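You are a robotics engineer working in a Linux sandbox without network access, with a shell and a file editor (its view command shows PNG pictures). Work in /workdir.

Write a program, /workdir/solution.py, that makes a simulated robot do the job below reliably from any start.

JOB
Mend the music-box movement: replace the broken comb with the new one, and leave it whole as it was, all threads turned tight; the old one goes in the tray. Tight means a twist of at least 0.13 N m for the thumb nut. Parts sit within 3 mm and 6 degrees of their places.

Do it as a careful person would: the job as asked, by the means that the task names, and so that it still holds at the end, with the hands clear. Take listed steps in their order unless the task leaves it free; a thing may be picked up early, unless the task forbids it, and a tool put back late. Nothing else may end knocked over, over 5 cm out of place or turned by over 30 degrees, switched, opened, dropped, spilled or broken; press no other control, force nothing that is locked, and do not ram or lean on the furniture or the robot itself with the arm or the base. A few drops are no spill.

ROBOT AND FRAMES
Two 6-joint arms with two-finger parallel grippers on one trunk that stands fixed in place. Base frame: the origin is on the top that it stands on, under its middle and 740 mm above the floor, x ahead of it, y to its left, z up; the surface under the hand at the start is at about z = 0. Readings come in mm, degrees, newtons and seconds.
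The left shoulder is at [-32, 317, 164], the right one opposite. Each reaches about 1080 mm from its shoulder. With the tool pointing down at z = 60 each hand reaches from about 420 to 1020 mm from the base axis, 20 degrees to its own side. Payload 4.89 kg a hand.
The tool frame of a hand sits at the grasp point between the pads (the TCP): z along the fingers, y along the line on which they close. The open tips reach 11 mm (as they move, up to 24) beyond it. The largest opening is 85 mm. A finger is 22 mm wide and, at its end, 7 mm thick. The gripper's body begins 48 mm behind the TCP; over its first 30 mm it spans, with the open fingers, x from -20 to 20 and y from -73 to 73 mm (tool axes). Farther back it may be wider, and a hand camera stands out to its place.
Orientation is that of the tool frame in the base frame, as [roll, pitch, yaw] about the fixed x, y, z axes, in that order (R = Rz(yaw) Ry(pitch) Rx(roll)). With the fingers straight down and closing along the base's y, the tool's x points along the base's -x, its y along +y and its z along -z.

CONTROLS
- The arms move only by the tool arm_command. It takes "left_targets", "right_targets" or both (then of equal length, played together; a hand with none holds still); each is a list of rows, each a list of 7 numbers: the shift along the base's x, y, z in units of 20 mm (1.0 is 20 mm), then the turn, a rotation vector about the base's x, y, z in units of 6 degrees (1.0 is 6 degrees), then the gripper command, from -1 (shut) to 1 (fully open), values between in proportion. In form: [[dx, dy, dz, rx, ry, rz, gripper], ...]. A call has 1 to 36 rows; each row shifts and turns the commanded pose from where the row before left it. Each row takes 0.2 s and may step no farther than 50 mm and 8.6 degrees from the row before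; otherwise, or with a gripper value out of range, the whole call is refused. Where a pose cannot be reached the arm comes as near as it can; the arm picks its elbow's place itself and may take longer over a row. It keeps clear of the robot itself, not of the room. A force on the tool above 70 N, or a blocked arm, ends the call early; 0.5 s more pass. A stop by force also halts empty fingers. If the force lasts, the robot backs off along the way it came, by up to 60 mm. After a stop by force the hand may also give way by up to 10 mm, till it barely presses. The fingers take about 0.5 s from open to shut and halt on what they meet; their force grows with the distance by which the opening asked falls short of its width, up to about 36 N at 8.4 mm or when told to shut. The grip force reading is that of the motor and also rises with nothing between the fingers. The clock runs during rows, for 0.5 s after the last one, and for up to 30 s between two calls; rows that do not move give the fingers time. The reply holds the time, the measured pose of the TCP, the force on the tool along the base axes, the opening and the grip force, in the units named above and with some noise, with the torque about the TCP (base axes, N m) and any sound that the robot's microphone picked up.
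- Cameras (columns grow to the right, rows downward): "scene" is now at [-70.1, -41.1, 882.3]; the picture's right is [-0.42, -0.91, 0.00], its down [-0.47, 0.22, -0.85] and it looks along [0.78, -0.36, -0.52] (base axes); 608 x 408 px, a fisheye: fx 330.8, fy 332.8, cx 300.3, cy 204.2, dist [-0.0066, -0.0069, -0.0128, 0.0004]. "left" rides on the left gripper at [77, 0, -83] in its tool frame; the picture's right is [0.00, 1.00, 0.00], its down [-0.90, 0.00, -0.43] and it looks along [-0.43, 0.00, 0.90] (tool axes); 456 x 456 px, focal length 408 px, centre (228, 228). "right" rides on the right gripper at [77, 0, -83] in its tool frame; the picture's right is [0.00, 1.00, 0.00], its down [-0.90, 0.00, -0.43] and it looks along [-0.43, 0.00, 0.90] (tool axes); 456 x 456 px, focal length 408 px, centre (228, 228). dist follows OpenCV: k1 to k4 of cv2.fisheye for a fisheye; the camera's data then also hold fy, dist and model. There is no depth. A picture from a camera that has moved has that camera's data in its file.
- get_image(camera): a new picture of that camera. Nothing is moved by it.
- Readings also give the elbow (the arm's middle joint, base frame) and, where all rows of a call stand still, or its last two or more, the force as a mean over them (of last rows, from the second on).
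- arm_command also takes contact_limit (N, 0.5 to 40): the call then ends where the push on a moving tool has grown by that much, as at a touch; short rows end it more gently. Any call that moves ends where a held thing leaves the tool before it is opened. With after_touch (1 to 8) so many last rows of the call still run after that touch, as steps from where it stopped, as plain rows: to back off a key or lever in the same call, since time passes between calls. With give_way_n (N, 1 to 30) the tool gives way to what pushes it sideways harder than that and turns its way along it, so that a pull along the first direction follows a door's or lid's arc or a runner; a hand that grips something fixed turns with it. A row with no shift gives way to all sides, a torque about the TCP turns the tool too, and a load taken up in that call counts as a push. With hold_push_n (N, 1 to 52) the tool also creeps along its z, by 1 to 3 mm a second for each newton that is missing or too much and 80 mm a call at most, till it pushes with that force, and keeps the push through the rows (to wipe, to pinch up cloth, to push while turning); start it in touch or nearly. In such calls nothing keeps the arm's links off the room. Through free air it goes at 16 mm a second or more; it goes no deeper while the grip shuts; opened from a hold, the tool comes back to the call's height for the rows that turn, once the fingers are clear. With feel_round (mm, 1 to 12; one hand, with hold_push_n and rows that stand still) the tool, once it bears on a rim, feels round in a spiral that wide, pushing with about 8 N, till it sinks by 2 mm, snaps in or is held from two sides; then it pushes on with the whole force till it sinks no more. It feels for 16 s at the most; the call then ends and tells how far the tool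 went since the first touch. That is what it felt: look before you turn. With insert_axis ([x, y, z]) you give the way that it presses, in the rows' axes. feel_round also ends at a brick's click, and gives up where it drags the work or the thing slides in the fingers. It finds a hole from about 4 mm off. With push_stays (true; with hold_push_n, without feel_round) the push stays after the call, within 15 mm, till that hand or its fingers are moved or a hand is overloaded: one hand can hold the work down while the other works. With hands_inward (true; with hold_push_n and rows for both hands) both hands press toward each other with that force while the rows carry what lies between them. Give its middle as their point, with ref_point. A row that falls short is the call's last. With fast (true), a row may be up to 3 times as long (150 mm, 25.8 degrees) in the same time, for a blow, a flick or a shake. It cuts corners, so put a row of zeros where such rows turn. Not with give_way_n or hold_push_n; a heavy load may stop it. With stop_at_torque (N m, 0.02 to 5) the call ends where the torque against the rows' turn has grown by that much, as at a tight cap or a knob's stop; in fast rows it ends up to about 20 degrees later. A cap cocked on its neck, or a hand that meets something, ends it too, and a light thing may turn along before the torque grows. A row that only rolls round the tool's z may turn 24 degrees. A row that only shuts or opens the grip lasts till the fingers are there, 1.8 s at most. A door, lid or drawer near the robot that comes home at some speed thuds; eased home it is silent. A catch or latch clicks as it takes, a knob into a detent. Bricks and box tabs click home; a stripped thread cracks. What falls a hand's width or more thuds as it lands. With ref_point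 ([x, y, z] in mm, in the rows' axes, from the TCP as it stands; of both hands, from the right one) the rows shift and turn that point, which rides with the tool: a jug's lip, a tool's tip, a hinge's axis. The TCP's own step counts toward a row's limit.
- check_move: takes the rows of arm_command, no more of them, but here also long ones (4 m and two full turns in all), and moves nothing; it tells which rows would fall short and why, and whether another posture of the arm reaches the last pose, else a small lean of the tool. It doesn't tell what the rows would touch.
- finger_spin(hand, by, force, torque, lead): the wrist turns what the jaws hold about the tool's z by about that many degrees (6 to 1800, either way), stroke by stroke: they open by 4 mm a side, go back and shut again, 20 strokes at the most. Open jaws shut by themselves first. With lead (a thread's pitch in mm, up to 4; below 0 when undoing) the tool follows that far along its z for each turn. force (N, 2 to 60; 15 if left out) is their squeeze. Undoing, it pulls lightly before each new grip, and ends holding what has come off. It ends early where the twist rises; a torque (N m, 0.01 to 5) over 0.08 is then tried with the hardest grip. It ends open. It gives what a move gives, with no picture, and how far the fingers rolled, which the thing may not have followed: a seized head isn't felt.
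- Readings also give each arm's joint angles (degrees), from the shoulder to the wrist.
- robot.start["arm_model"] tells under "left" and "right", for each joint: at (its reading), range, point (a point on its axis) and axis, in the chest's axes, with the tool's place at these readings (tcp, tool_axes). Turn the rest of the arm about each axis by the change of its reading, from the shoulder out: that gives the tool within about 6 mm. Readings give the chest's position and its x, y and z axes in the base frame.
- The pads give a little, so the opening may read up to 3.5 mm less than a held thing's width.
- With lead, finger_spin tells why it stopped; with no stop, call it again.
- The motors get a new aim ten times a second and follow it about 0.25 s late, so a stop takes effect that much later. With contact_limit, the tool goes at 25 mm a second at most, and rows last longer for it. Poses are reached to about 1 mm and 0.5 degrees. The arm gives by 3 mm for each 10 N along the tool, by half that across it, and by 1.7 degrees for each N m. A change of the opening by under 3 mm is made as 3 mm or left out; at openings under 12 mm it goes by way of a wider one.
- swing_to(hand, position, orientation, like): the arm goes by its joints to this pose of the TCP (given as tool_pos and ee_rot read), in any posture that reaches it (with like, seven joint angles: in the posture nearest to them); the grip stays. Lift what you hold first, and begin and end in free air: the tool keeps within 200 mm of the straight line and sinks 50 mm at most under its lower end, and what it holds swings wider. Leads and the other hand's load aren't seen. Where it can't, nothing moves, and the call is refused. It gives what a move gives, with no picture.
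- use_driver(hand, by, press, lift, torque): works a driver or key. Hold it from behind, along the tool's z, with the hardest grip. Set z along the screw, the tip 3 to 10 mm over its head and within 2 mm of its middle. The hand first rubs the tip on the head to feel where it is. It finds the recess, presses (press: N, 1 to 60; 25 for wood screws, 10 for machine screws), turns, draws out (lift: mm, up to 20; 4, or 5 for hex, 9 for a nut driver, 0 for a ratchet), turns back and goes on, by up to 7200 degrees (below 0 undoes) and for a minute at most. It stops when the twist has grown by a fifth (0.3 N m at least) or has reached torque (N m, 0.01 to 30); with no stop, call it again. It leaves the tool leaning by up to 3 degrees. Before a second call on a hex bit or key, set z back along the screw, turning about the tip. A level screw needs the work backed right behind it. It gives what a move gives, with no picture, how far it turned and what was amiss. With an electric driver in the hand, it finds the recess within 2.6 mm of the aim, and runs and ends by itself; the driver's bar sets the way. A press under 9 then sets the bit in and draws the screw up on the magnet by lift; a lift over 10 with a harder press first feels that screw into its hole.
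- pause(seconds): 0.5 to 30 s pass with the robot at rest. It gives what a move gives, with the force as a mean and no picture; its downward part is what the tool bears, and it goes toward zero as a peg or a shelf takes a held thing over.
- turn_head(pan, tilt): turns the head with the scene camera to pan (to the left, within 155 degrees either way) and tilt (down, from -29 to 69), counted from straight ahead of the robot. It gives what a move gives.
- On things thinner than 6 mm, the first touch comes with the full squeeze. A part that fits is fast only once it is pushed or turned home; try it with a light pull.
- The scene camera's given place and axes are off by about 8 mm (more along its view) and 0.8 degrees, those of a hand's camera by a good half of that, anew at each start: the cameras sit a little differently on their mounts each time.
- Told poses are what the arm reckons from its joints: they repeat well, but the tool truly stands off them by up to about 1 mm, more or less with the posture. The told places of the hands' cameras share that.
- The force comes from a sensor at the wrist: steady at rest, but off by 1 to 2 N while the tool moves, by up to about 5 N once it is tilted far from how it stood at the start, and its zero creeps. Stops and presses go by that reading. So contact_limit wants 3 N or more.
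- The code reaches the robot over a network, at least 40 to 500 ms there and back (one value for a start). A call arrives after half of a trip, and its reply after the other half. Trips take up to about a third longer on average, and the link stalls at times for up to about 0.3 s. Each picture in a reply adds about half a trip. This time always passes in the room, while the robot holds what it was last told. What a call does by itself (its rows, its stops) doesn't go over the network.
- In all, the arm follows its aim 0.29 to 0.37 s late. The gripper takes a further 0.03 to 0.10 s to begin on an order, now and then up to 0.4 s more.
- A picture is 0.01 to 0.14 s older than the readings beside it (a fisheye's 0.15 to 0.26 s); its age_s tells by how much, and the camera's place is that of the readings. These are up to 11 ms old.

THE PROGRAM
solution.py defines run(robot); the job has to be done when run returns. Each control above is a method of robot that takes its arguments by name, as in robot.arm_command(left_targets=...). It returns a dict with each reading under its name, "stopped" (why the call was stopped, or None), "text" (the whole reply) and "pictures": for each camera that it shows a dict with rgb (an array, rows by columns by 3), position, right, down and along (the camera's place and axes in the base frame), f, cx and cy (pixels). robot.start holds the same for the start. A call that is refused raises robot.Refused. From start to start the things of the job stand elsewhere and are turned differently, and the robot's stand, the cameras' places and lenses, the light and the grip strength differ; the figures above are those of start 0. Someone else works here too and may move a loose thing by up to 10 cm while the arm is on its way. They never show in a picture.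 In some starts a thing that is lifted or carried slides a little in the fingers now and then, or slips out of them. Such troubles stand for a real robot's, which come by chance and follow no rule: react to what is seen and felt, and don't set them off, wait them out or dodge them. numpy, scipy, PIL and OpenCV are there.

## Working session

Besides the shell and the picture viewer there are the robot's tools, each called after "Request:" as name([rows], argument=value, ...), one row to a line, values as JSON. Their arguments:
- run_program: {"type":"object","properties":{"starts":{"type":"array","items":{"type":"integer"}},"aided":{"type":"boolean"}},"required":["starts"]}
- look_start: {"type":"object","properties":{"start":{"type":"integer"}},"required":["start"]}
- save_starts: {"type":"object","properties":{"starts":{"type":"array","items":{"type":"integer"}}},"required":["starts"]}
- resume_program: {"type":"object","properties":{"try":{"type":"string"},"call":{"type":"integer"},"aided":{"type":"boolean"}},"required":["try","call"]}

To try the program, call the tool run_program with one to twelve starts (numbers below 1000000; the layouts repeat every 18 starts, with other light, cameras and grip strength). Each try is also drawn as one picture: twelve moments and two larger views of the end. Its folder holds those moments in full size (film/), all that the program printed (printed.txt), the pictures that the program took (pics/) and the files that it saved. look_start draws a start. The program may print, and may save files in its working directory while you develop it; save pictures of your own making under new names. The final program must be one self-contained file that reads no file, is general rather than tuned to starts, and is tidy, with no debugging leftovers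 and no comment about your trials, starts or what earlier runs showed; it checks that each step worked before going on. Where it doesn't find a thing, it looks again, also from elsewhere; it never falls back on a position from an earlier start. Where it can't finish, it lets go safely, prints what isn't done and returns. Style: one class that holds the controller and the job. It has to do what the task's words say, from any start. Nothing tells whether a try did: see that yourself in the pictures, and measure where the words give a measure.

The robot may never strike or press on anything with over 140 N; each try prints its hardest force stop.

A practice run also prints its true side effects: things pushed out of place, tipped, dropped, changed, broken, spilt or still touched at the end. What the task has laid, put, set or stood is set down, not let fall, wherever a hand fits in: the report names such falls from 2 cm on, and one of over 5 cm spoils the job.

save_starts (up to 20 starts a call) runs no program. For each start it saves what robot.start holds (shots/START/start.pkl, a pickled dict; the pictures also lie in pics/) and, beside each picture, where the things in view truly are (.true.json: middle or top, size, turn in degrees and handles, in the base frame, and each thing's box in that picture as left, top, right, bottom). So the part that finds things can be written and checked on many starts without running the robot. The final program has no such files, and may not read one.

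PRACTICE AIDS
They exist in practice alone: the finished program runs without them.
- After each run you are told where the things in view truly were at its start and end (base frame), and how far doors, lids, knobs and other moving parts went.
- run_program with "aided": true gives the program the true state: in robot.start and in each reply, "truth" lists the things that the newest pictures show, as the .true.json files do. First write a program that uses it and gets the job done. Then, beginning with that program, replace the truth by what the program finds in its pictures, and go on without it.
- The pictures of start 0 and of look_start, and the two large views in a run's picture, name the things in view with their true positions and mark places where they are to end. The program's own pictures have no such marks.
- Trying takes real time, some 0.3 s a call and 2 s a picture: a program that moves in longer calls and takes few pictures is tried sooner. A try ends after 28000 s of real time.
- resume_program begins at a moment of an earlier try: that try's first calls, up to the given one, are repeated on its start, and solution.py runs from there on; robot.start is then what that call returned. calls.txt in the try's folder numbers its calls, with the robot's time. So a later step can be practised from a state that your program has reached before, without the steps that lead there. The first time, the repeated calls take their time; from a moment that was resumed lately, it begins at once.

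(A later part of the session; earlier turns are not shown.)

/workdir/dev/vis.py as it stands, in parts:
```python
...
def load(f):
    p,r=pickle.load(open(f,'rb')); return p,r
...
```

View /workdir/runs/022_start1003/film.png

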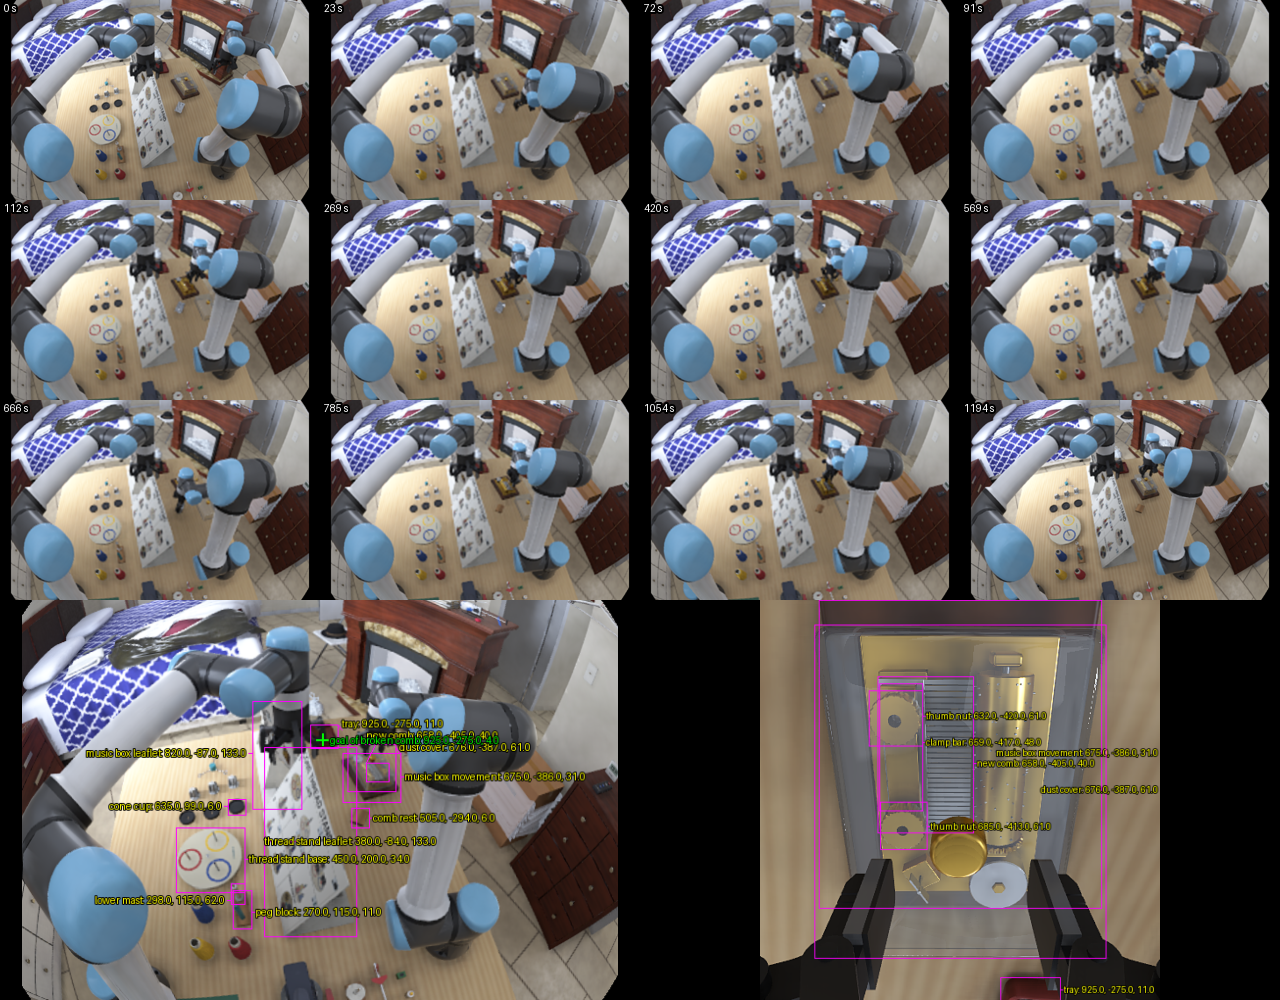

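```bash
cd /workdir/runs/022_start1003; python3 - <<'E'
import json,glob,numpy as np
for f in sorted(glob.glob('pics/*_right.json')):
    d=json.load(open(f))
    p=np.array(d['position'])
    if np.hypot(p[0]-925,p[1]+275)<160: print(f,p.round(0), np.round(d['along'],2))
E
ls film
```

```text
pics/134_right.json [ 928. -357.  200.] [ 0.03  0.43 -0.9 ]
pics/142_right.json [ 847. -276.  231.] [ 0.44  0.   -0.9 ]
pics/143_right.json [ 847. -276.  231.] [ 0.44  0.   -0.9 ]
00_0s.png
01_23s.png
02_72s.png
03_91s.png
04_112s.png
05_269s.png
06_420s.png
07_569s.png
08_666s.png
09_785s.png
10_1054s.png
11_1194s.png
```

View /workdir/runs/022_start1003/pics/143_right.png

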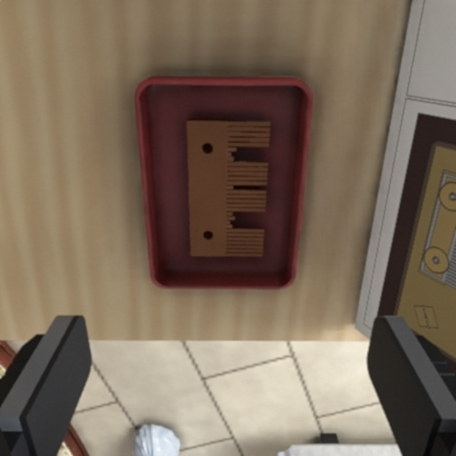

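View /workdir/runs/022_start1008/film.png

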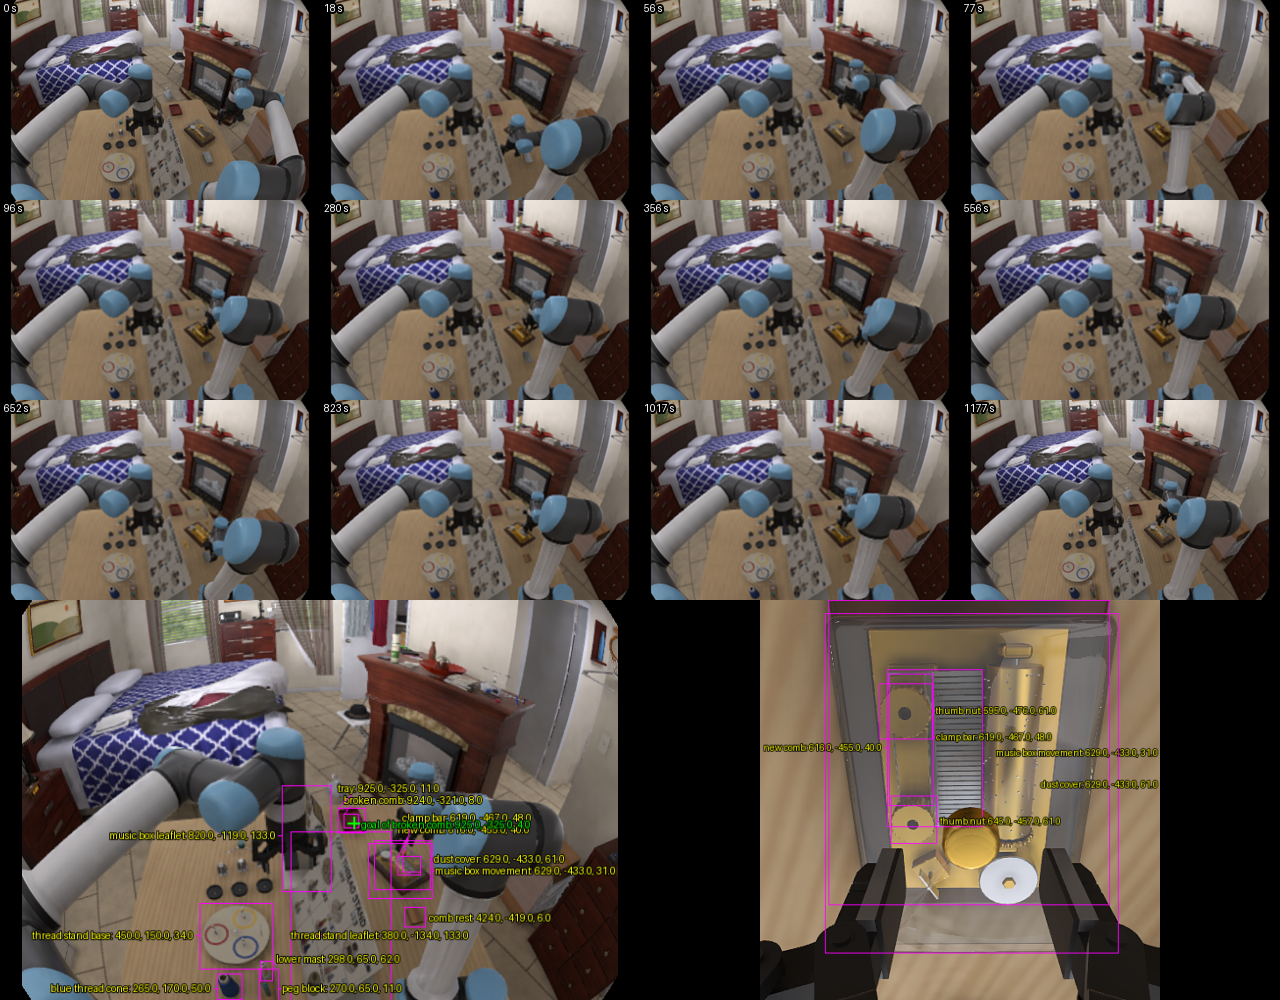

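```bash
cd /workdir; cat solution.py | sed -n 1,420p
```

```text
"""Replaces the broken comb of a music-box movement, with the right arm and its hand camera.

Lengths are in mm and angles in degrees; poses are 4 x 4 matrices in the base frame. A part's own
frame lies in the middle of its underside (a comb's: between its holes, with y toward its teeth).
"""
from itertools import product
from types import SimpleNamespace

import cv2
import numpy as np
from scipy.linalg import eigvalsh
from scipy.ndimage import gaussian_filter1d
from scipy.optimize import least_squares
from scipy.spatial.transform import Rotation


class CombRepair:
    """The controller and the job."""

    # Colour contrasts, as weights on the relative change of red, green and blue across an edge.
    BRIGHT = np.array([0.4, 0.5, 0.1])
    BRASS = np.array([0.3, 0.7, -1.0])
    STEEL = np.array([-0.9, -0.6, 1.6])
    GREY = np.array([-1.2, -0.6, 1.4])
    RED = np.array([1.0, -1.0, 0.0])

    ARM_AXIS = np.array([60.0, -420.0])
    FRONT = np.array([550.0, -400.0])
    WRIST_RANGE = 163.0
    OPEN = 85.0
    EMPTY = 6.0
    STUDS = ((-47.0, -28.0), (7.0, -28.0))
    STUD_TOP = 61.0
    # The movement as blocks (x and y from and to, top): base, plate, comb seat, cylinder, barrel, governor, studs.
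    WORKS = ((-100, 100, -70, 70, 22), (-80, 80, -50, 50, 26), (-63, 23, -40, -17, 36), (-73, 37, 9, 31, 46),
             (-65, 30, 13, 27, 52), (42, 74, 8, 40, 48), (49, 67, -34, -16, 36), (50, 66, -30, -20, 56),
             (-49, -45, -30, -26, 61), (5, 9, -30, -26, 61))
    WALLS = ((-63, -58, -46, 46, 22), (58, 63, -46, 46, 22), (-63, 63, -46, -41, 22), (-63, 63, 41, 46, 22))  # the tray
    PITCH = 0.8
    TWIST = 0.2
    PERCHES = (22, 33, 44, 55)  # the heights at which a part that fell onto the movement is looked for
    CELL = 4.0
    SURE, LIKELY = 0.58, 0.45

    def __init__(self, robot):
        self.robot = robot
        self.reading = robot.start
        self.jaws = self.OPEN
        self.nominal_mount = self.mount = self.frame(77, 0, -83, pitch=-25.5) @ self.frame(yaw=90)
        self.held = None
        self.map_x, self.map_y = np.arange(260, 1000, self.CELL), np.arange(-760, -60, self.CELL)
        self.heights = None
        self.table_levels = [0.0]

        def thing(name, shape, xs, ys, height, period, **more):
            """period: the turn after which it looks the same; room: the half sides of what is kept free for it;
            solid: what of it hides other things; levels: the heights at which it may lie;
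            tilts: pitch and roll of other attitudes that it may fall into."""
            box = self.corners(xs, ys, (0, height))
            values = dict(name=name, shape=shape, hull=box, solid=box, blocks=[(*xs, *ys, height)], period=period,
                          room=(xs[1], ys[1]), levels=(0,), tilts=(), pose=None, lost=False, home=None, seated=False,
                          hold=None)
            return SimpleNamespace(**{**values, **more})

        def part(*looks, home, slack, entry, rests, grips, seated=True, **more):
            """home: its place on the movement, with slack all round; entry: how far over it the guides begin;
            rests: between which heights over it a hand is stopped that has put the part on."""
            return thing(*looks, home=self.frame(*home), slack=slack, entry=entry, rests=rests, grips=grips,
                         grip=grips[0], grasp=None, failed=[], seated=seated, **more)

        def grip(point, yaw, depth, width, jaws, spare=3.5, slide=0):
            """The pads close on point, depth beyond the TCP, from jaws to width; where there is little room,
            the hand may stay spare mm higher or go aside by slide mm, once or twice."""
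            return SimpleNamespace(point=point, yaw=yaw, depth=depth, width=width, jaws=jaws, spare=spare, slide=slide)

        self.movement = thing("movement", self.movement_model, (-100, 100), (-70, 70), 69, 360, blocks=self.WORKS)
        self.tray = thing("tray", self.tray_model, (-63, 63), (-46, 46), 22, 180, blocks=self.WALLS)
        self.cover = part("dust cover", self.cover_model, (-85, 85), (-55, 55), 78, 180, home=(0, 0, 22), slack=3.2,
                          entry=4, rests=(-3, 2.3), grips=[grip((0, 0, 71), 0, 14.5, 24, 50)],
                          solid=self.corners((-12, 12), (-12, 12), (62, 78)), tilts=((12, 0), (0, 20)),
                          blocks=((-85, 85, -55, 55, 57), (-12, 12, -12, 12, 78)))
        rims = np.vstack([self.ring(radius, z) for radius, z in ((7, 0), (11, 6), (11, 16))])
        self.nuts = [part("thumb nut", self.nut_model, (-11, 11), (-11, 11), 16, 0, home=(x, y, 53), slack=1.5,
                          entry=8, rests=(2.5, 6.5), turned=0, hull=rims, tilts=((56, 0), (90, 0), (140, 0), (180, 0)),
                          grips=[grip((0, 0, 11), 0, 15.5, 22, jaws, 9, 5) for jaws in (36, 28)])
                     for x, y in self.STUDS]
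        self.bar = part("clamp bar", self.bar_model, (-40, 40), (-8, 8), 9, 180, home=(-20, -28, 44), slack=2,
                        entry=17, rests=(-3, 10), tilts=((18, 0), (0, 45), (0, 90)),
                        grips=[grip((0, 0, 4.5), 0, 21.5, 16, 28, 4.5, 13), grip((0, 0, 4.5), 90, 10.5, 80, 85, 3.5, 4)])
        self.old_comb, self.new_comb = (
            part(name, shape, (-42, 42), (-11, 34), 8, 360, home=(-20, -28, 36), slack=2, entry=25, rests=(-3, 18),
                 grips=[grip((0, 8, 4), 90, 9, 84, 85, 3.5, 7)], seated=seated, room=(75, 36), levels=(0, 12),
                 tilts=((15, 0), (-15, 0), (0, 28), (0, -28)))
            for name, shape, seated in (("old comb", self.old_comb_model, True), ("new comb", self.comb_model, False)))
        self.things = [self.movement, self.tray, self.cover, *self.nuts, self.bar, self.old_comb, self.new_comb]

    # ---------------------------------------------------------------- geometry

    @staticmethod
    def frame(x=0.0, y=0.0, z=0.0, yaw=0.0, pitch=0.0, roll=0.0):
        pose = np.eye(4)
        pose[:3, :3] = Rotation.from_euler("xyz", [roll, pitch, yaw], degrees=True).as_matrix()
        pose[:3, 3] = x, y, z
        return pose

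    @classmethod
    def downward(cls, x=0.0, y=0.0, z=0.0, yaw=0.0, lean=0.0):
        """A tool pose with the fingers down; at yaw 0 the camera is on the robot's side."""
        return cls.frame(x, y, z, yaw) @ cls.frame(pitch=180 + lean)

    @staticmethod
    def apply(pose, points):
        return np.asarray(points, float) @ pose[:3, :3].T + pose[:3, 3]

    @staticmethod
    def nudged(pose, change):
        """The pose shifted, and turned about its origin, by six numbers."""
        pose = pose.copy()
        pose[:3, :3] = Rotation.from_rotvec(change[3:6], degrees=True).as_matrix() @ pose[:3, :3]
        pose[:3, 3] += change[:3]
        return pose

    @staticmethod
    def gap(start, end):
        """The shift and the rotation vector from one pose to another, in the base's axes."""
        turn = Rotation.from_matrix(end[:3, :3] @ start[:3, :3].T).as_rotvec(degrees=True)
        return end[:3, 3] - start[:3, 3], turn

    @staticmethod
    def yaw_of(pose):
        return np.degrees(np.arctan2(-pose[0, 1], pose[1, 1]))

    @staticmethod
    def tilt_of(pose):
        return np.degrees(np.arccos(np.clip(pose[2, 2], -1, 1)))

    @staticmethod
    def at_height(pose, z):
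        pose = pose.copy()
        pose[2, 3] = z
        return pose

    @classmethod
    def backed(cls, tool, distance):
        """A tool pose drawn back along the fingers."""
        return tool @ cls.frame(z=-distance)

    @staticmethod
    def corners(xs, ys, zs):
        return np.array([(x, y, z) for x in xs for y in ys for z in zs], float)

    @staticmethod
    def ring(radius, z):
        angle = np.radians(np.arange(0, 360, 15))
        return np.stack([radius * np.cos(angle), radius * np.sin(angle), z + 0 * angle], 1)

    @staticmethod
    def tip_reach(opening):
        """How far the finger tips lie beyond the TCP."""
        return np.interp(opening, [0, 15, 30, 45, 60, 73, 85], [24.7, 24.9, 24.4, 22.7, 19.8, 16.2, 11.6])

    @classmethod
    def hand_points(cls, width, jaws):
        """Points on what the finger tips sweep as they close from jaws to width, and on the fingers' links,
        the gripper's body, the camera and the wrist."""
        half, tip = jaws / 2, cls.tip_reach(jaws)
        sides = np.linspace(width / 2 + 1, half + 7, 5)
        return np.vstack([cls.corners(np.linspace(-11, 11, 7), np.r_[-sides, sides], [cls.tip_reach(width)]),
                          cls.corners((-11, 0, 11), (-half - 19, half + 19), [tip - 20]),
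                          cls.corners((-15, 0, 15), (-half - 32, half + 32), [tip - 48]),
                          cls.corners((-20, 0, 20), (-70, -35, 0, 35, 70), [-48]),
                          cls.corners((65, 100), (-22, 22), [-60]),
                          *(cls.ring(53, z)[::2] for z in range(-80, -310, -32))])

    # ---------------------------------------------------------------- edge models
    # A model has one row for each point on an edge: the point, the edge's direction, the way out of
    # the shape, the colour contrast of the inside against the outside, and a weight.

    @staticmethod
    def segment(start, end, out, colour, weight=1.0, step=2.0):
        start, end = np.array(start, float), np.array(end, float)
        length = np.linalg.norm(end - start)
        share = np.linspace(0, 1, int(length / step) + 2)[:, None]
        rest = np.r_[(end - start) / length, out, colour, weight]
        return np.hstack([start + share * (end - start), np.tile(rest, (len(share), 1))])

    @staticmethod
    def circle(centre, radius, colour, weight=1.0, count=24, middle=0.0, span=360.0):
        angle = np.radians(middle + span * ((np.arange(count) + 0.5) / count - 0.5))
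        out = np.stack([np.cos(angle), np.sin(angle), 0 * angle], 1)
        rest = np.tile(np.r_[colour, weight], (count, 1))
        return np.hstack([centre + radius * out, np.cross([0, 0, 1], out), out, rest])

    @classmethod
    def outline(cls, xs, ys, z, colour, weight=1.0, step=2.0, inset=2.0, eye=None, foot=0.0):
        """A rectangle at height z; with eye, the silhouette of a block that stands on foot."""
        sides = []
        for sign, x, y in zip((-1, 1), xs, ys):
            level = foot if eye is not None and sign * (eye[0] - x) > 0 else z
            sides.append(cls.segment((x, ys[0] + inset, level), (x, ys[1] - inset, level),
                                     (sign, 0, 0), colour, weight, step))
            level = foot if eye is not None and sign * (eye[1] - y) > 0 else z
            sides.append(cls.segment((xs[0] + inset, y, level), (xs[1] - inset, y, level),
                                     (0, sign, 0), colour, weight, step))
        return np.vstack(sides)

    @classmethod
    def cylinder(cls, eye, radius, zs, colour, weight=1.0, count=28):
        """The silhouette of a cylinder round the z axis."""
        bearing = np.degrees(np.arctan2(eye[1], eye[0]))
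        facing = 2 * np.degrees(np.arccos(radius / max(radius, np.hypot(eye[0], eye[1]))))
        edges = []
        for sign, z in zip((-1, 1), zs):
            middle, span = (bearing + 180, 360 - facing) if sign * (eye[2] - z) > 0 else (bearing, facing)
            edges.append(cls.circle((0, 0, z), radius, colour, weight, int(count * span / 360), middle, span))
            edges[-1][:, 8] = sign
            if abs(eye[2]) < 1.5 * np.hypot(eye[0], eye[1]):
                out = cls.frame(yaw=bearing + sign * facing / 2)[:3, 0]
                ends = [radius * out + (0, 0, level) for level in (zs[0] + 1, zs[1] - 1)]
                edges.append(cls.segment(*ends, out, colour, weight))
        return np.vstack(edges)

    @staticmethod
    def beside(model, eye, radius, zs):
        """The rows of a model that are seen neither before nor behind a cylinder round the z axis."""
        sight = eye - model[:, :3]
        sight /= np.linalg.norm(sight, axis=1, keepdims=True)
        x, y, z = (model[:, :3] + np.arange(-25, 25, 0.5)[:, None, None] * sight).T
        return model[~((np.hypot(x, y) < radius) & (z > zs[0]) & (z < zs[1])).any(1)]

    @classmethod
    def fingers_model(cls, opening):
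        half, tip, dark = opening / 2, cls.tip_reach(opening), np.array([-1.0, 0, 0])
        edges = []
        for s in (-1, 1):
            pad, back = s * half, s * (half + 6.42)
            edges += [cls.segment((11, back, tip - 4), (11, back, tip - 11), (0, s, 0), dark, step=1),
                      cls.segment((9.42, pad + 2 * s, tip - 1.58), (9.42, pad + 5 * s, tip - 1.58),
                                  (0, 0, 1), dark, step=0.5),
                      cls.segment((6, pad, tip - 0.23), (-6, pad, tip - 0.23), (0, -s, 0), dark, step=1),
                      cls.segment((-11, pad, tip - 6), (-11, pad, tip - 34), (0, -s, 0), dark, step=1)]
            if opening < 70:
                edges.append(cls.segment((-11, pad + 0.6 * s, tip - 37.65), (-11, pad + 1.2 * s, tip - 37.65),
                                         (0, 0, -1), dark, step=0.5))
        return np.vstack(edges)

    @staticmethod
    def unhidden(model, eye):
        """The rows of a model in the movement's frame that the cylinder and the spring barrel do not hide."""
        points = model[:, :3]
        x, y, _ = (points + (eye - points) * ((48 - points[:, 2]) / (eye[2] - points[:, 2]))[:, None]).T
        return model[~((abs(x + 20) < 48) & (abs(y - 20) < 19) | (np.hypot(x - 58, y - 24) < 20))]

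    def plate_model(self, eye):
        plate = self.outline((-79.4, 79.4), (-49.5, 49.5), 26, self.BRIGHT + self.BRASS / 2, 1, 3, 4, eye, 23.5)
        return self.unhidden(plate, eye)

    def movement_model(self, eye):
        """From near by, the plate alone: the rounded edges of the base are less exact."""
        if eye[2] < 290:
            return self.plate_model(eye)
        base = self.outline((-99.2, 99.2), (-69.3, 69.3), 20, -self.BRIGHT - self.BRASS / 2, 0.3, 5, 6, eye, 3)
        barrel = self.circle((58, 24, 48), 17.8, self.STEEL, 0.3, 40)
        return np.vstack([self.plate_model(eye), self.unhidden(base, eye), barrel])

    def stud_tip(self, eye, x, y, z):
        return self.circle((x, y, z - 0.7), 2.35, self.STEEL, 1.5, 7, np.degrees(np.arctan2(y - eye[1], x - eye[0])), 110)

    def stud_model(self, eye, x, y, foot):
        bearing = np.arctan2(y - eye[1], x - eye[0])
        edges = [self.stud_tip(eye, x, y, self.STUD_TOP)]
        for s in (-1, 1):
            out = s * np.array([-np.sin(bearing), np.cos(bearing), 0])
            edges.append(self.segment((x, y, foot + 2) + 2.45 * out, (x, y, self.STUD_TOP - 1.5) + 2.45 * out,
                                      out, self.STEEL, step=0.9))
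        return np.vstack(edges)

    def holes(self, z, filled):
        return [] if filled else [self.circle((x, 0, z), 3.1, -self.BRIGHT, count=18) for x in (-27, 27)]

    def comb_model(self, eye):
        outline = self.outline((-41.75, 41.75), (-10.9, 34.1), 8, self.STEEL)
        return np.vstack([outline, *self.holes(8, self.new_comb.seated)])

    def old_comb_model(self, eye):
        rust = self.RED - self.BRASS / 2 - self.BRIGHT / 2
        ends = [self.segment((s * 41.5, -9, 8), (s * 41.5, 12, 8), (s, 0, 0), rust, step=0.8) for s in (-1, 1)]
        back = self.segment((-40, -11, 8 * (eye[1] > -11)), (40, -11, 8 * (eye[1] > -11)), (0, -1, 0), rust)
        return np.vstack([*ends, back, *self.holes(8, self.old_comb.seated)])

    def bar_model(self, eye):
        """The face that is uppermost. In its place its ends are lost against the plate, and the studs stand in."""
        colour = self.BRASS + self.BRIGHT / 2
        if abs(eye[1]) > 1.2 * eye[2]:
            side = self.outline((-39.7, 39.7), (0.1, 8.9), 8 * np.sign(eye[1]), colour)
            return side[:, [0, 2, 1, 3, 5, 4, 6, 8, 7, 9, 10, 11, 12]]
        edges = [self.segment((-38, s * 7.9, 9), (38, s * 7.9, 9), (0, s, 0), colour) for s in (-1, 1)]
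        if self.bar.seated:
            return np.vstack(edges + [self.stud_tip(eye, x, 0, self.STUD_TOP - self.bar.home[2, 3]) for x in (-27, 27)])
        edges += [self.segment((s * 39.7, -6, 9), (s * 39.7, 6, 9), (s, 0, 0), colour, step=1)
                  for s in (-1, 1) if s * eye[0] < 45]
        return np.vstack(edges + self.holes(9, False))

    def nut_model(self, eye):
        """From near above, the bore alone: it is sharp against any background."""
        bore = self.circle((0, 0, 16 * (eye[2] > 0)), 2.56, -self.BRIGHT, count=20)
        aside = np.hypot(eye[0], eye[1])
        if aside < eye[2] < 160:
            return bore
        head, collar = (10.35, (7, 16)), (6.6, (0.3, 7))
        edges = [self.beside(self.cylinder(eye, *one, self.BRASS + self.BRIGHT / 2, 0.4), eye, *other)
                 for one, other in ((head, collar), (collar, head))]
        return np.vstack(edges + [bore] * int(abs(eye[2]) > 0.7 * aside))

    def cover_model(self, eye):
        walls = self.outline((-83.5, 83.5), (-53.5, 53.5), 54.5, self.GREY, step=3, inset=8)
        knob = self.cylinder(eye, 11.6, (65.2, 76.2), self.BRASS, count=44)
        return np.vstack([walls[(walls[:, 6] == 0) | (eye[2] > 280)], knob])

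    def tray_model(self, eye):
        return self.outline((-63, 63), (-45.3, 45.3), 18.3, self.RED, step=3, inset=12, eye=eye, foot=1)
    # ---------------------------------------------------------------- pictures

    def snap(self):
        """A picture from the hand's camera at rest, with the tool's pose and a mask of what is in view."""
        picture = self.robot.get_image(camera="right")["pictures"]["right"]
        axes = Rotation.from_matrix(np.array([picture[k] for k in ("right", "down", "along")]).T)
        tool = self.tool
        tool[:3, :3] = axes.as_matrix() @ self.nominal_mount[:3, :3].T
        view = SimpleNamespace(rgb=picture["rgb"].astype(np.float32), f=picture["f"], tool=tool,
                               centre=np.array([picture["cx"], picture["cy"]]) - 0.5, opening=self.opening)
        self.mask_hand(view)
        return view

    def project(self, view, points):
        local = self.apply(np.linalg.inv(view.tool @ self.mount), points)
        return local[..., :2] / np.maximum(local[..., 2:], 1) * view.f + view.centre

    def eye_in(self, view, pose):
        return (np.linalg.inv(pose) @ view.tool @ self.mount)[:3, 3]

    def ground(self, view, pixel, z):
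        """The point at height z that a pixel shows."""
        camera = view.tool @ self.mount
        sight = camera[:3, :3] @ np.r_[(pixel - view.centre) / view.f, 1]
        return camera[:3, 3] + sight * (z - camera[2, 3]) / sight[2]

    def blank(self, view, points):
        """Takes the convex hull of these points out of the view's mask."""
        cv2.fillConvexPoly(view.seen, cv2.convexHull(self.project(view, points).round().astype(np.int32)), 0)

    def mask_hand(self, view):
        view.seen = np.zeros(view.rgb.shape[:2], np.uint8)
        view.seen[3:-3, 3:-3] = 1
        half, tip = view.opening / 2, self.tip_reach(view.opening)
        blocks = ((11.6, half - 0.6, half + 7.5, tip - 39, tip + 0.3), (11, half + 2, half + 19, tip - 55, tip - 11),
                  (19, half + 2, 80, -55, tip - 42))
        for depth, inner, outer, top, end in blocks:
            for s in (-1, 1):
                self.blank(view, self.apply(view.tool, self.corners((-depth, depth), (s * inner, s * outer), (top, end))))

    @staticmethod
    def sample(image, pixels):
        return cv2.remap(image, pixels.astype(np.float32), None, cv2.INTER_LINEAR, borderMode=cv2.BORDER_REPLICATE)

    @staticmethod
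    def normals(along, out):
        """The unit vectors in a plane that are square to along and on the side of out."""
        normal = along[:, ::-1] * [1, -1] / (np.linalg.norm(along, axis=1, keepdims=True) + 1e-9)
        return normal * np.where((normal * out).sum(1) < 0, -1, 1)[:, None]

    def edges(self, view, model, pose, reach):
        """Looks for each point's edge within reach pixels. Gives the edges' places and outward normals,
        whether each was found, and whether it is in view."""
        pixel = self.project(view, self.apply(pose, model[:, :3]))
        along, out = (self.project(view, self.apply(pose, model[:, :3] + model[:, k:k + 3] / 10)) - pixel for k in (3, 6))
        normal = self.normals(along, out)
        steps = np.arange(-reach - 3, reach + 3.1, 0.5)
        line = pixel[:, None] + steps[:, None] * normal[:, None]
        profile = sum(self.sample(view.rgb, line + normal[:, None, ::-1] * [k, -k]) for k in (-1, 0, 1)) / 3
        slope = -2 * gaussian_filter1d(profile, 1.6, axis=1, order=1) / (profile.mean(1, keepdims=True) + 8)
        response = (slope * model[:, None, 9:12]).sum(2)
        peak = (response * np.exp(-0.5 * (steps / (1.5 * reach)) ** 2))[:, 6:-6].argmax(1) + 6
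        before, top, after = (response[np.arange(len(peak)), peak + k] for k in (-1, 0, 1))
        offset = steps[peak] + np.clip(0.25 * (before - after) / np.minimum(before - 2 * top + after, -1e-6), -1, 1)
        seen = self.sample(view.seen, pixel[None])[0] > 0
        return pixel + offset[:, None] * normal, normal, seen & (top > 0.025) & (abs(offset) < reach + 0.4), seen

    def fit(self, views, shape, guess, spread, reaches=(6, 4, 3)):
        """Refines a pose on a shape's edges; spread tells how far each of its six numbers may be off.
        Gives the pose and the share of the edges in view that agree with it, in the worst direction."""
        change, spread = np.zeros(6), np.array(spread, float)
        free = spread > 0
        tolerance = 0.7 + 0.45 * views[0].f / np.linalg.norm(self.eye_in(views[0], guess))
        for reach in reaches:
            pose = self.nudged(guess, change)
            pairs = [(view, shape(self.eye_in(view, pose))) for view in views]
            place, normal, found, seen = map(np.concatenate, zip(*(self.edges(*pair, pose, reach) for pair in pairs)))
            rows = np.vstack([model for _, model in pairs])

            def misses(values):
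                change[free] = values
                trial = self.nudged(guess, change)
                pixel = np.vstack([self.project(view, self.apply(trial, model[:, :3])) for view, model in pairs])
                return ((pixel - place) * normal).sum(1)

            def cost(values):
                miss, scale = misses(values), max(reach / 3, 0.8 * tolerance)
                soft = np.sign(miss) * np.sqrt(np.log1p((miss / scale) ** 2)) * scale
                return np.r_[soft * rows[:, 12] * found, values / spread[free]]

            miss = misses(least_squares(cost, change[free], method="lm", max_nfev=150).x)
        pose, agree = self.nudged(guess, change), found & (abs(miss) < tolerance)
        worst = eigvalsh(normal[agree].T @ normal[agree], normal[seen].T @ normal[seen] + np.eye(2) / 2)[0]
        return pose, min(worst, agree.sum() / (0.35 * len(rows) / len(views)))

    def overhead(self, view, z, xs, ys):
        """The logarithm of the picture as it lies on the plane at height z, and what of it is in view."""
        x, y = np.meshgrid(xs, ys)
        pixel = self.project(view, np.stack([x, y, np.full_like(x, z)], -1))
```

```bash
cd /workdir; sed -n 421,830p solution.py
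```

```text
        blur = max(0.6, 0.5 * (xs[1] - xs[0]) * view.f / ((view.tool @ self.mount)[2, 3] - z))
        return np.log(self.sample(cv2.GaussianBlur(view.rgb, (0, 0), blur), pixel) + 8), self.sample(view.seen, pixel) > 0

    def cast(self, view, points, z):
        """Where these points are seen on the plane at height z."""
        eye = (view.tool @ self.mount)[:3, 3]
        return (eye + (points - eye) * (z - eye[2]) / (points[:, 2:] - eye[2]))[:, :2]

    def contrasts(self, view, z, xs, ys, colours):
        """For each colour contrast, the field of its edges on the plane at height z; strong ones count alike."""
        image, seen = self.overhead(view, z, xs, ys)
        seen = cv2.erode(seen.astype(np.uint8), np.ones((3, 3)))
        image = cv2.GaussianBlur(image, (0, 0), 1.0)
        slopes = np.stack([cv2.Sobel(image, cv2.CV_32F, *order) / -8 for order in ((1, 0), (0, 1))], 2)
        fields = [slopes @ colour.astype(np.float32) for colour in colours]
        return [field * seen[..., None] / (np.linalg.norm(field, axis=2, keepdims=True) + 0.04) for field in fields]

    def seek(self, views, shape, poses, radius):
        """Slides a shape's edges over the pictures, by up to radius from each of these poses at one place.
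        Gives for each how well they match at best, and where."""
        models = [[shape(self.eye_in(view, pose)) for view in views] for pose in poses]
        points = np.vstack([self.apply(pose, model[0][:, :3]) for pose, model in zip(poses, models)])
        middle = points.mean(0)
        size = np.linalg.norm(points - middle, axis=1).max()
        cell = max(1, size / 30, radius / 200)
        half = int(1.2 * size / cell) + 2
        ticks = np.arange(-half - int(radius / cell), half + int(radius / cell) + 1) * cell
        colours = np.unique(models[0][0][:, 9:12], axis=0)
        fields = [self.contrasts(view, middle[2], middle[0] + ticks, middle[1] + ticks, colours) for view in views]
        results = []
        for pose, per_view in zip(poses, models):
            score = 0
            for view, model, per_colour in zip(views, per_view, fields):
                place, along, out = (self.cast(view, self.apply(pose, model[:, :3] + step), middle[2])
                                     for step in (0, model[:, 3:6] / 10, model[:, 6:9] / 10))
                normal = self.normals(along - place, out - place)
                column, row = np.clip(((place - middle[:2]) / cell).round().astype(int).T + half, 0, 2 * half)
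                for colour, field in zip(colours, per_colour):
                    kernel = np.zeros((2 * half + 1, 2 * half + 1, 2), np.float32)
                    np.add.at(kernel, (row, column), normal * (model[:, 9:12] == colour).all(1, keepdims=True))
                    score = score + cv2.matchTemplate(field, kernel, cv2.TM_CCORR) / len(model)
            row, column = np.unravel_index(score.argmax(), score.shape)
            results.append((score.max(), self.nudged(pose, [ticks[half + column], ticks[half + row], 0, 0, 0, 0])))
        return results

    def fit_mount(self, views):
        """Finds how the camera sits on the hand from pictures of the fingers at several openings.
        Gives the share of their edges that agree."""
        models = [self.fingers_model(view.opening) for view in views]
        self.mount = self.nominal_mount
        ticks = np.arange(-14, 14.1, 0.8)
        shifts, score = self.corners(ticks, ticks, np.arange(-12, 12.1, 2)) @ self.mount[:3, :3].T, 0
        for view, model in zip(views, models):
            view.seen[3:-3, 3:-3] = 1
            normal = self.edges(view, model, view.tool, 1)[1][::3]
            image = cv2.GaussianBlur(np.log(view.rgb[..., 0] + 8), (0, 0), 2)
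            slope = np.stack([cv2.Sobel(image, cv2.CV_32F, *order) for order in ((1, 0), (0, 1))], 2)
            points = model[None, ::3, :3] - shifts[:, None]
            pixel = self.project(view, self.apply(view.tool, points))
            score = score + np.sqrt(np.clip((self.sample(slope, pixel) * normal).sum(2), 0, None)).sum(1)
        change = np.r_[shifts[score.argmax()], 0, 0, 0, 0]
        for reach in (5, 3, 2):
            self.mount = self.nudged(self.nominal_mount, change)
            found = [self.edges(view, model, view.tool, reach) for view, model in zip(views, models)]

            def misses(values):
                self.mount = self.nudged(self.nominal_mount, values)
                parts = [(((self.project(view, self.apply(view.tool, model[:, :3])) - place) * normal).sum(1)
                          + values[6])[good] for view, model, (place, normal, good, _) in zip(views, models, found)]
                return np.concatenate(parts + [values[3:] * [1, 1, 1, 2]])

            change = least_squares(misses, change, loss="soft_l1", f_scale=0.3).x
        return (abs(misses(change)[:-4]) < 0.8).sum() / sum(edges[3].sum() for edges in found)

    # ---------------------------------------------------------------- motion

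    @property
    def tool(self):
        roll, pitch, yaw = self.reading["right_ee_rot"]
        return self.frame(*self.reading["right_tool_pos"], yaw, pitch, roll)

    @property
    def opening(self):
        return self.reading["right_opening"]

    @property
    def clear_height(self):
        """The height of the TCP at which the hand and its load pass over everything of the job."""
        if self.held is self.cover or self.cover.pose is None:
            return 170.0
        return max(118.0, self.cover.pose[2, 3] + 113)

    def play(self, steps, rest=1, **options):
        """Plays steps (a shift and a turn each), then rests. Tells whether nothing stopped the hand."""
        steps = np.array([*steps, *np.zeros((rest, 6))]) / [20, 20, 20, 6, 6, 6]
        rows = np.column_stack([steps, np.full(len(steps), self.jaws / 42.5 - 1)]).tolist()
        for first in range(0, len(rows), 36):
            self.reading = self.robot.arm_command(right_targets=rows[first:first + 36], **options)
            if self.held and (self.opening < self.EMPTY or "left the tool" in str(self.reading["stopped"])):
                self.lose_hold()
            if self.reading["stopped"]:
                return False
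        return True

    def is_at(self, target):
        shift, turn = self.gap(self.tool, target)
        return np.linalg.norm(shift) < 4 and np.linalg.norm(turn) < 2.5

    def glide(self, target, pace, **options):
        """Goes straight toward a pose by pace mm a row. Tells whether nothing stopped the hand."""
        for _ in range(2):
            shift, turn = self.gap(self.tool, target)
            count = int(max(np.linalg.norm(shift) / pace, np.linalg.norm(turn) / 8)) + 1
            if not self.play([np.r_[shift, turn] / count] * count, **options):
                return False
            if self.is_at(target):
                break
        return True

    def move(self, target):
        if not self.glide(target, 20 if self.held else 35):
            raise RuntimeError(f"the hand was stopped: {self.reading['stopped']}")

    def feel(self, target, pace=1.5, limit=4):
        """Goes slowly toward a pose till it touches. Gives the way that was left."""
        self.glide(target, pace, contact_limit=limit)
        return self.gap(self.tool, target)[0] @ target[:3, 2]

    def lower(self, target):
        """Goes to a pose near the work that is expected to be free."""
        if not self.glide(target, 5, contact_limit=6):
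            raise RuntimeError("something is in the hand's way")
        if not self.is_at(target):
            raise RuntimeError("the hand does not reach its aim")

    def rise(self):
        """Draws the hand back to the clear height; one that leans far goes straight up and rights itself there."""
        tool = self.tool
        if self.tilt_of(tool) < 135:
            self.move(self.at_height(tool, max(tool[2, 3], self.clear_height)))
            self.move(self.downward(*self.tool[:3, 3], self.yaw_of(tool)))
        elif tool[2, 3] < self.clear_height - 3:
            self.move(self.backed(tool, (tool[2, 3] - self.clear_height) / tool[2, 2]))

    def travel(self, target):
        """Goes up, and over to the clear height above a pose, or to the pose itself if it is higher."""
        self.rise()
        target = self.backed(target, max(0, (target[2, 3] - self.clear_height) / target[2, 2]))
        now, then = self.yaw_of(self.tool), self.yaw_of(target)
        if abs(then - now) > 150:
            self.move(self.downward(*self.tool[:3, 3], (now + then) / 2))
        self.move(target)

    def settle(self, target):
        """Works off the last tenths of a millimetre; the detour carries them through the arm's dead band."""
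        for _ in range(3):
            shift, turn = self.gap(self.tool, target)
            askew = np.linalg.norm(turn) > 0.6 or abs(turn[2]) > 0.35
            if np.hypot(*shift[:2]) < 0.45 and not askew:
                return
            detour = np.array([0, 0, 1.5, 0, 0, 0.7 * askew])
            if not self.play([np.r_[shift, turn * askew] + detour, -detour], rest=2):
                raise RuntimeError(f"the hand was stopped: {self.reading['stopped']}")

    def set_jaws(self, opening):
        self.jaws = opening
        self.play([], rest=3)

    def shoulder_turn(self, x, y):
        """The reading of the arm's first joint with the fingers down at this place."""
        x, y = x - self.ARM_AXIS[0], y - self.ARM_AXIS[1]
        return np.degrees(np.arctan2(y, x) - np.arcsin(np.minimum(1, 133 / np.hypot(x, y))))

    def wrist_turn(self, tool):
        """The reading that the wrist's last joint needs for this pose."""
        return self.shoulder_turn(*tool[:2, 3]) - self.yaw_of(tool)

    def reaching(self, point, yaw=0.0):
        """A tool pose at a point with the fingers down, or leaning outward as far as the distance calls for."""
        x, y = point[:2] - self.ARM_AXIS
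        bearing, lean = np.degrees(np.arctan2(y, x)), np.clip((np.hypot(x, y) - 875) / 4.5, 0, 35)
        return self.frame(*point, bearing, -lean) @ self.downward(yaw=yaw - bearing)

    # ---------------------------------------------------------------- finding things

    @property
    def table_z(self):
        """The table's height as the arm reckons it."""
        return np.median(self.table_levels)

    def look(self):
        """A picture with the load of the hand masked out."""
        view = self.snap()
        view.with_load = view.seen.copy()
        if self.held:
            self.blank(view, self.apply(view.tool @ self.held.hold, self.held.solid * 1.05))
        return view

    def survey_poses(self, y):
        return [self.downward(454, y, 392, lean=25.5), self.downward(674, y, 392, lean=25.5),
                self.downward(740, y + 20, 340)]

    def survey(self, poses):
        views = []
        for pose in poses:
            self.travel(pose)
            views.append(self.look())
        return views

    def orbit(self, thing, point):
        """Pictures of a place from three sides, taken nearer to the movement where something stands in the way."""
        inward = (self.movement.pose[:2, 3] if self.movement.pose is not None else self.FRONT) - point[:2]
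        centres = [np.r_[point[:2] + share * inward, 140 + 3.5 * thing.room[0] ** 0.8] for share in np.arange(0, 1, 0.1)]
        centre = next((c for c in centres if not self.clashes(thing, c + self.ring(125, 20)).any()), centres[-1])
        return self.survey(self.frame(*centre, yaw) @ self.downward(x=-18) for yaw in (-100, 0, 100))

    def trim_mount(self):
        """Takes out the tilt of the camera that the fingers leave open: from all sides, the movement has to be
        seen at one place."""
        views = self.orbit(self.movement, self.movement.pose[:3, 3])
        fits = [self.fit([view], self.plate_model, self.movement.pose, (5, 5, 0, 0, 0, 3), (10, 6, 4, 3)) for view in views]
        if min(quality for _, quality in fits) > self.SURE:
            terms = np.vstack([np.hstack([view.tool[:2, :2], np.eye(2)]) for view in views])
            error = np.linalg.lstsq(terms, np.concatenate([pose[:2, 3] for pose, _ in fits]), rcond=None)[0]
            pitch, roll = np.degrees(error[:2] / (views[0].tool[2, 3] - 41)) * [-1, 1]
            self.mount = self.frame(z=15, pitch=pitch, roll=roll) @ self.frame(z=-15) @ self.mount

    def attitudes(self, thing, point, level):
        """The ways in which a thing may lie at a place: flat and, if it has been handled, askew."""
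        for pitch, roll in [(0, 0), *thing.tilts * (thing.hold is not None)]:
            for yaw in range(0, 360 if pitch % 180 or roll else max(thing.period, 1), 5 if thing.period else 24):
                pose = self.frame(0, 0, 0, yaw, pitch, roll)
                hull = self.apply(pose, thing.hull)
                pose[:3, 3] = *(point[:2] - hull.mean(0)[:2]), self.table_z + level - hull[:, 2].min()
                yield pose

    def match(self, views, thing, point=None):
        """Searches pictures for a thing: together round a point, or else each one all over the table.
        Gives the poses found with their qualities, best first."""
        for view, other in product(views, self.others(thing)):
            if other.home is not None and (not other.seated or other.period == thing.period == 0):
                self.blank(view, self.apply(other.pose, other.solid))
        if point is None:
            areas = [([view], self.ground(view, view.centre, 0), 0.6 * (view.tool @ self.mount)[2, 3]) for view in views]
        else:
            areas = [(views, point, 105)]
        perches = self.PERCHES if point is not None and thing.hold is not None else ()
        found = []
        for (group, centre, radius), level in product(areas, thing.levels + perches):
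            seeds = self.seek(group, thing.shape, list(self.attitudes(thing, centre, level)), radius)
            for _, guess in sorted(seeds, key=lambda seed: -seed[0])[:4]:
                if level in thing.levels:
                    found.append(self.fit(views, thing.shape, guess, (5, 5, 0, 0, 0, 15), (8, 5, 3)))
                if perches:
                    pose, quality = self.fit(views, thing.shape, guess, (4, 4, 6, 12, 12, 12), (12, 8, 5, 4, 3))
                    found.append((self.rested(thing, pose), quality - 0.08))
        middles = np.array([self.middle(thing, pose) for pose, _ in found])
        buried = (self.tops(thing, middles) > middles[:, 2] + 8) & (thing.hold is not None)
        return sorted(((pose, quality * (not bad)) for (pose, quality), bad in zip(found, buried)), key=lambda item: -item[1])

    def rested(self, thing, pose):
        """A pose that is nearly one of lying flat on the table, made exactly so."""
        for z in self.table_z + np.array(thing.levels):
            if self.tilt_of(pose) < 4 and abs(pose[2, 3] - z) < 6:
                return self.frame(*pose[:2, 3], z, self.yaw_of(pose))
        return pose

    def middle(self, thing, pose):
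        return self.apply(pose, thing.hull).mean(0)

    def leads(self, thing):
        """The places at which to look for a thing: where it was, what looks like it from far, and the movement."""
        if thing.pose is not None:
            yield self.middle(thing, thing.pose)
        for y, x in ((-400, -20), (-330, 50), (-480, -60)):
            found = [self.middle(thing, pose) for pose, _ in self.match(self.survey(self.survey_poses(y)), thing)]
            yield found[0]
            if thing.hold is not None:
                yield self.apply(self.movement.pose, (x, 10, 0))
            yield next((point for point in found if np.linalg.norm(point - found[0]) > 60), found[0])

    def update(self, thing, pose):
        thing.pose = pose
        if thing is self.movement:
            for part in self.things:
                if part.seated:
                    part.pose = pose @ part.home

    def search(self, thing):
        """Looks for a thing in its place, then follows each lead till it is seen clearly from right above."""
        if thing.hold is not None and not thing.failed and self.sits(thing):
            return
        self.jaws = self.jaws if self.held else self.OPEN
        for point in self.leads(thing):
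            for _ in range(2):
                pose, quality = self.match(self.orbit(thing, point), thing, point)[0]
                aside, point = self.middle(thing, pose) - point, self.middle(thing, pose)
                if quality < 0.3 or np.hypot(*aside[:2]) < 30:
                    break
            if quality > self.LIKELY:
                reversed_ends = thing.period == 180 and thing.pose is not None and pose[:3, 0] @ thing.pose[:3, 0] < 0
                self.update(thing, pose @ self.frame(yaw=180 * reversed_ends))
                thing.seated, thing.lost = thing.home is not None and self.at_home(thing, pose), False
                return
        raise LookupError(f"the {thing.name} is not to be seen")

    def at_home(self, thing, pose):
        """Whether a part at this pose is in its place; a nut may be anywhere along its stud's thread."""
        offset = np.linalg.inv(self.movement.pose @ thing.home) @ pose
        if thing.period:
            turn = (self.yaw_of(offset) + thing.period / 2) % thing.period - thing.period / 2
        else:
            turn, offset[2, 3] = 0, offset[2, 3] - np.clip(offset[2, 3], -2, thing.rests[1])
        return np.linalg.norm(offset[:3, 3]) < thing.slack and max(abs(turn), self.tilt_of(offset)) < 3

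    def sits(self, thing):
        """Whether a picture from above shows a part in its place; if not, it is marked as lost."""
        last, thing.seated = thing.pose, True
        self.update(self.movement, self.movement.pose)
        view = self.find(self.movement, lambda: self.choose_grip(thing))
        spread = (2, 2, 0, 0, 0, 2) if thing.period else (0.5, 0.5, 5, 0, 0, 0)
        pose, quality = self.fit([view], thing.shape, thing.pose, spread, (9, 6, 4, 3))
        thing.seated = quality > self.SURE and self.at_home(thing, pose)
        thing.pose, thing.lost = pose if thing.seated else last, not thing.seated
        return thing.seated

    def lies_free(self, thing):
        return thing.pose[2, 3] < 15 and self.tilt_of(thing.pose) < 3

    def refine(self, view, thing, reaches=(6, 4, 3)):
        """Measures a thing's pose in a near picture. Tells whether it is there, and else marks it as lost.
        Of a part that lies askew, one picture tells less than is known."""
        if not self.lies_free(thing):
            return True
        pose, quality = self.fit([view], thing.shape, thing.pose, (5, 5, 0, 0, 0, 5), reaches)
        thing.lost = quality < self.SURE
        if not thing.lost:
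            self.update(thing, self.gauge(view, pose) if thing is self.movement else pose)
        return not thing.lost

    def gauge(self, view, pose):
        """Makes the movement's pose more exact: its height by all pictures so far, its place by the bare studs."""
        def shape(eye):
            studs = [self.stud_model(eye, *stud, 53 if self.bar.seated else 44)
                     for stud, nut in zip(self.STUDS, self.nuts)
                     if not nut.seated and (self.bar.seated or not self.new_comb.seated)]
            return np.vstack([self.plate_model(eye), *studs])

        free, quality = self.fit([view], self.plate_model, pose, (2, 2, 2, 0, 0, 2), (4, 3))
        if quality > 0.9:
            self.table_levels.append(free[2, 3])
        return self.fit([view], shape, self.at_height(pose, self.table_z), (2, 2, 0, 0, 0, 2), (4, 3))[0]

    def find(self, thing, vantage):
        """Measures a thing from above the tool pose that vantage() gives, and follows it if it was moved.
        Gives the picture."""
        for _ in range(3):
            if thing.lost:
                self.search(thing)
            self.travel(vantage())
            view = self.look()
            if self.refine(view, thing, (12, 7, 4, 3)):
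                return view
        raise RuntimeError(f"the {thing.name} is not found")

    def measure_hold(self, view):
        """Where the load lies in the hand if it is as deep and as level as it was taken, and how well that fits."""
        view = SimpleNamespace(**{**vars(view), "seen": view.with_load})
        pose, quality = self.fit([view], self.held.shape, view.tool @ self.held.hold, (2, 2, 0, 0, 0, 2))
        return np.linalg.inv(view.tool) @ pose, quality

    def tray_is_filled(self):
        """Whether a comb's worth of the tray's floor is not red."""
        self.find(self.tray, lambda: self.backed(self.reaching(self.tray.pose[:3, 3]), 150))
        view = self.look()
        points = self.apply(self.tray.pose, self.corners(range(-54, 55, 2), range(-36, 37, 2), [18]))
        pixels = self.project(view, points)[None]
        red = np.log(self.sample(view.rgb, pixels) + 8) @ [1, -2, 1]
        red = red[self.sample(view.seen, pixels) > 0]
        return 0.15 < (red < np.percentile(red, 80) - 0.35).mean()

    # ---------------------------------------------------------------- room on the table

    def map_table(self, views):
        """Notes which cells of the map are bare table; all else counts as rising ever more steeply."""
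        maps = [self.overhead(view, 0, self.map_x, self.map_y) for view in views]
        maps = [(image, cv2.erode(seen.astype(np.uint8), np.ones((9, 9))) > 0) for image, seen in maps]
        hues = [cv2.medianBlur(image[..., 0] - image[..., 2], 3) for image, _ in maps]
        wood = np.median(np.concatenate([hue[seen] for hue, (_, seen) in zip(hues, maps)]))
        other = np.any([seen & (abs(hue - wood - 0.03) > 0.1) for hue, (_, seen) in zip(hues, maps)], axis=0)
        unknown = other | ~np.any([seen for _, seen in maps], axis=0)
        depth = self.CELL * cv2.distanceTransform(unknown.astype(np.uint8), cv2.DIST_L2, 5)
        self.heights = np.minimum(depth ** 2 / 10, 270)

    def cells(self, points):
        """The map's rows and columns at these points."""
        return tuple(np.clip(((points[:, k] - ticks[0]) / self.CELL).round().astype(int), 0, len(ticks) - 1)
                     for k, ticks in ((1, self.map_y), (0, self.map_x)))

    def footprint(self, pose, half_sides):
        """The cells of the map that a rectangle covers."""
        x, y = np.meshgrid(self.map_x, self.map_y)
        flat = self.frame(*pose[:2, 3], 0, self.yaw_of(pose))
        local = self.apply(np.linalg.inv(flat), np.stack([x, y, 0 * x], 2))
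        return (abs(local[..., :2]) <= np.add(half_sides, self.CELL / 2)).all(2)

    def others(self, thing):
        return [other for other in self.things if other is not thing and other.pose is not None]

    def free_spot(self, thing):
```

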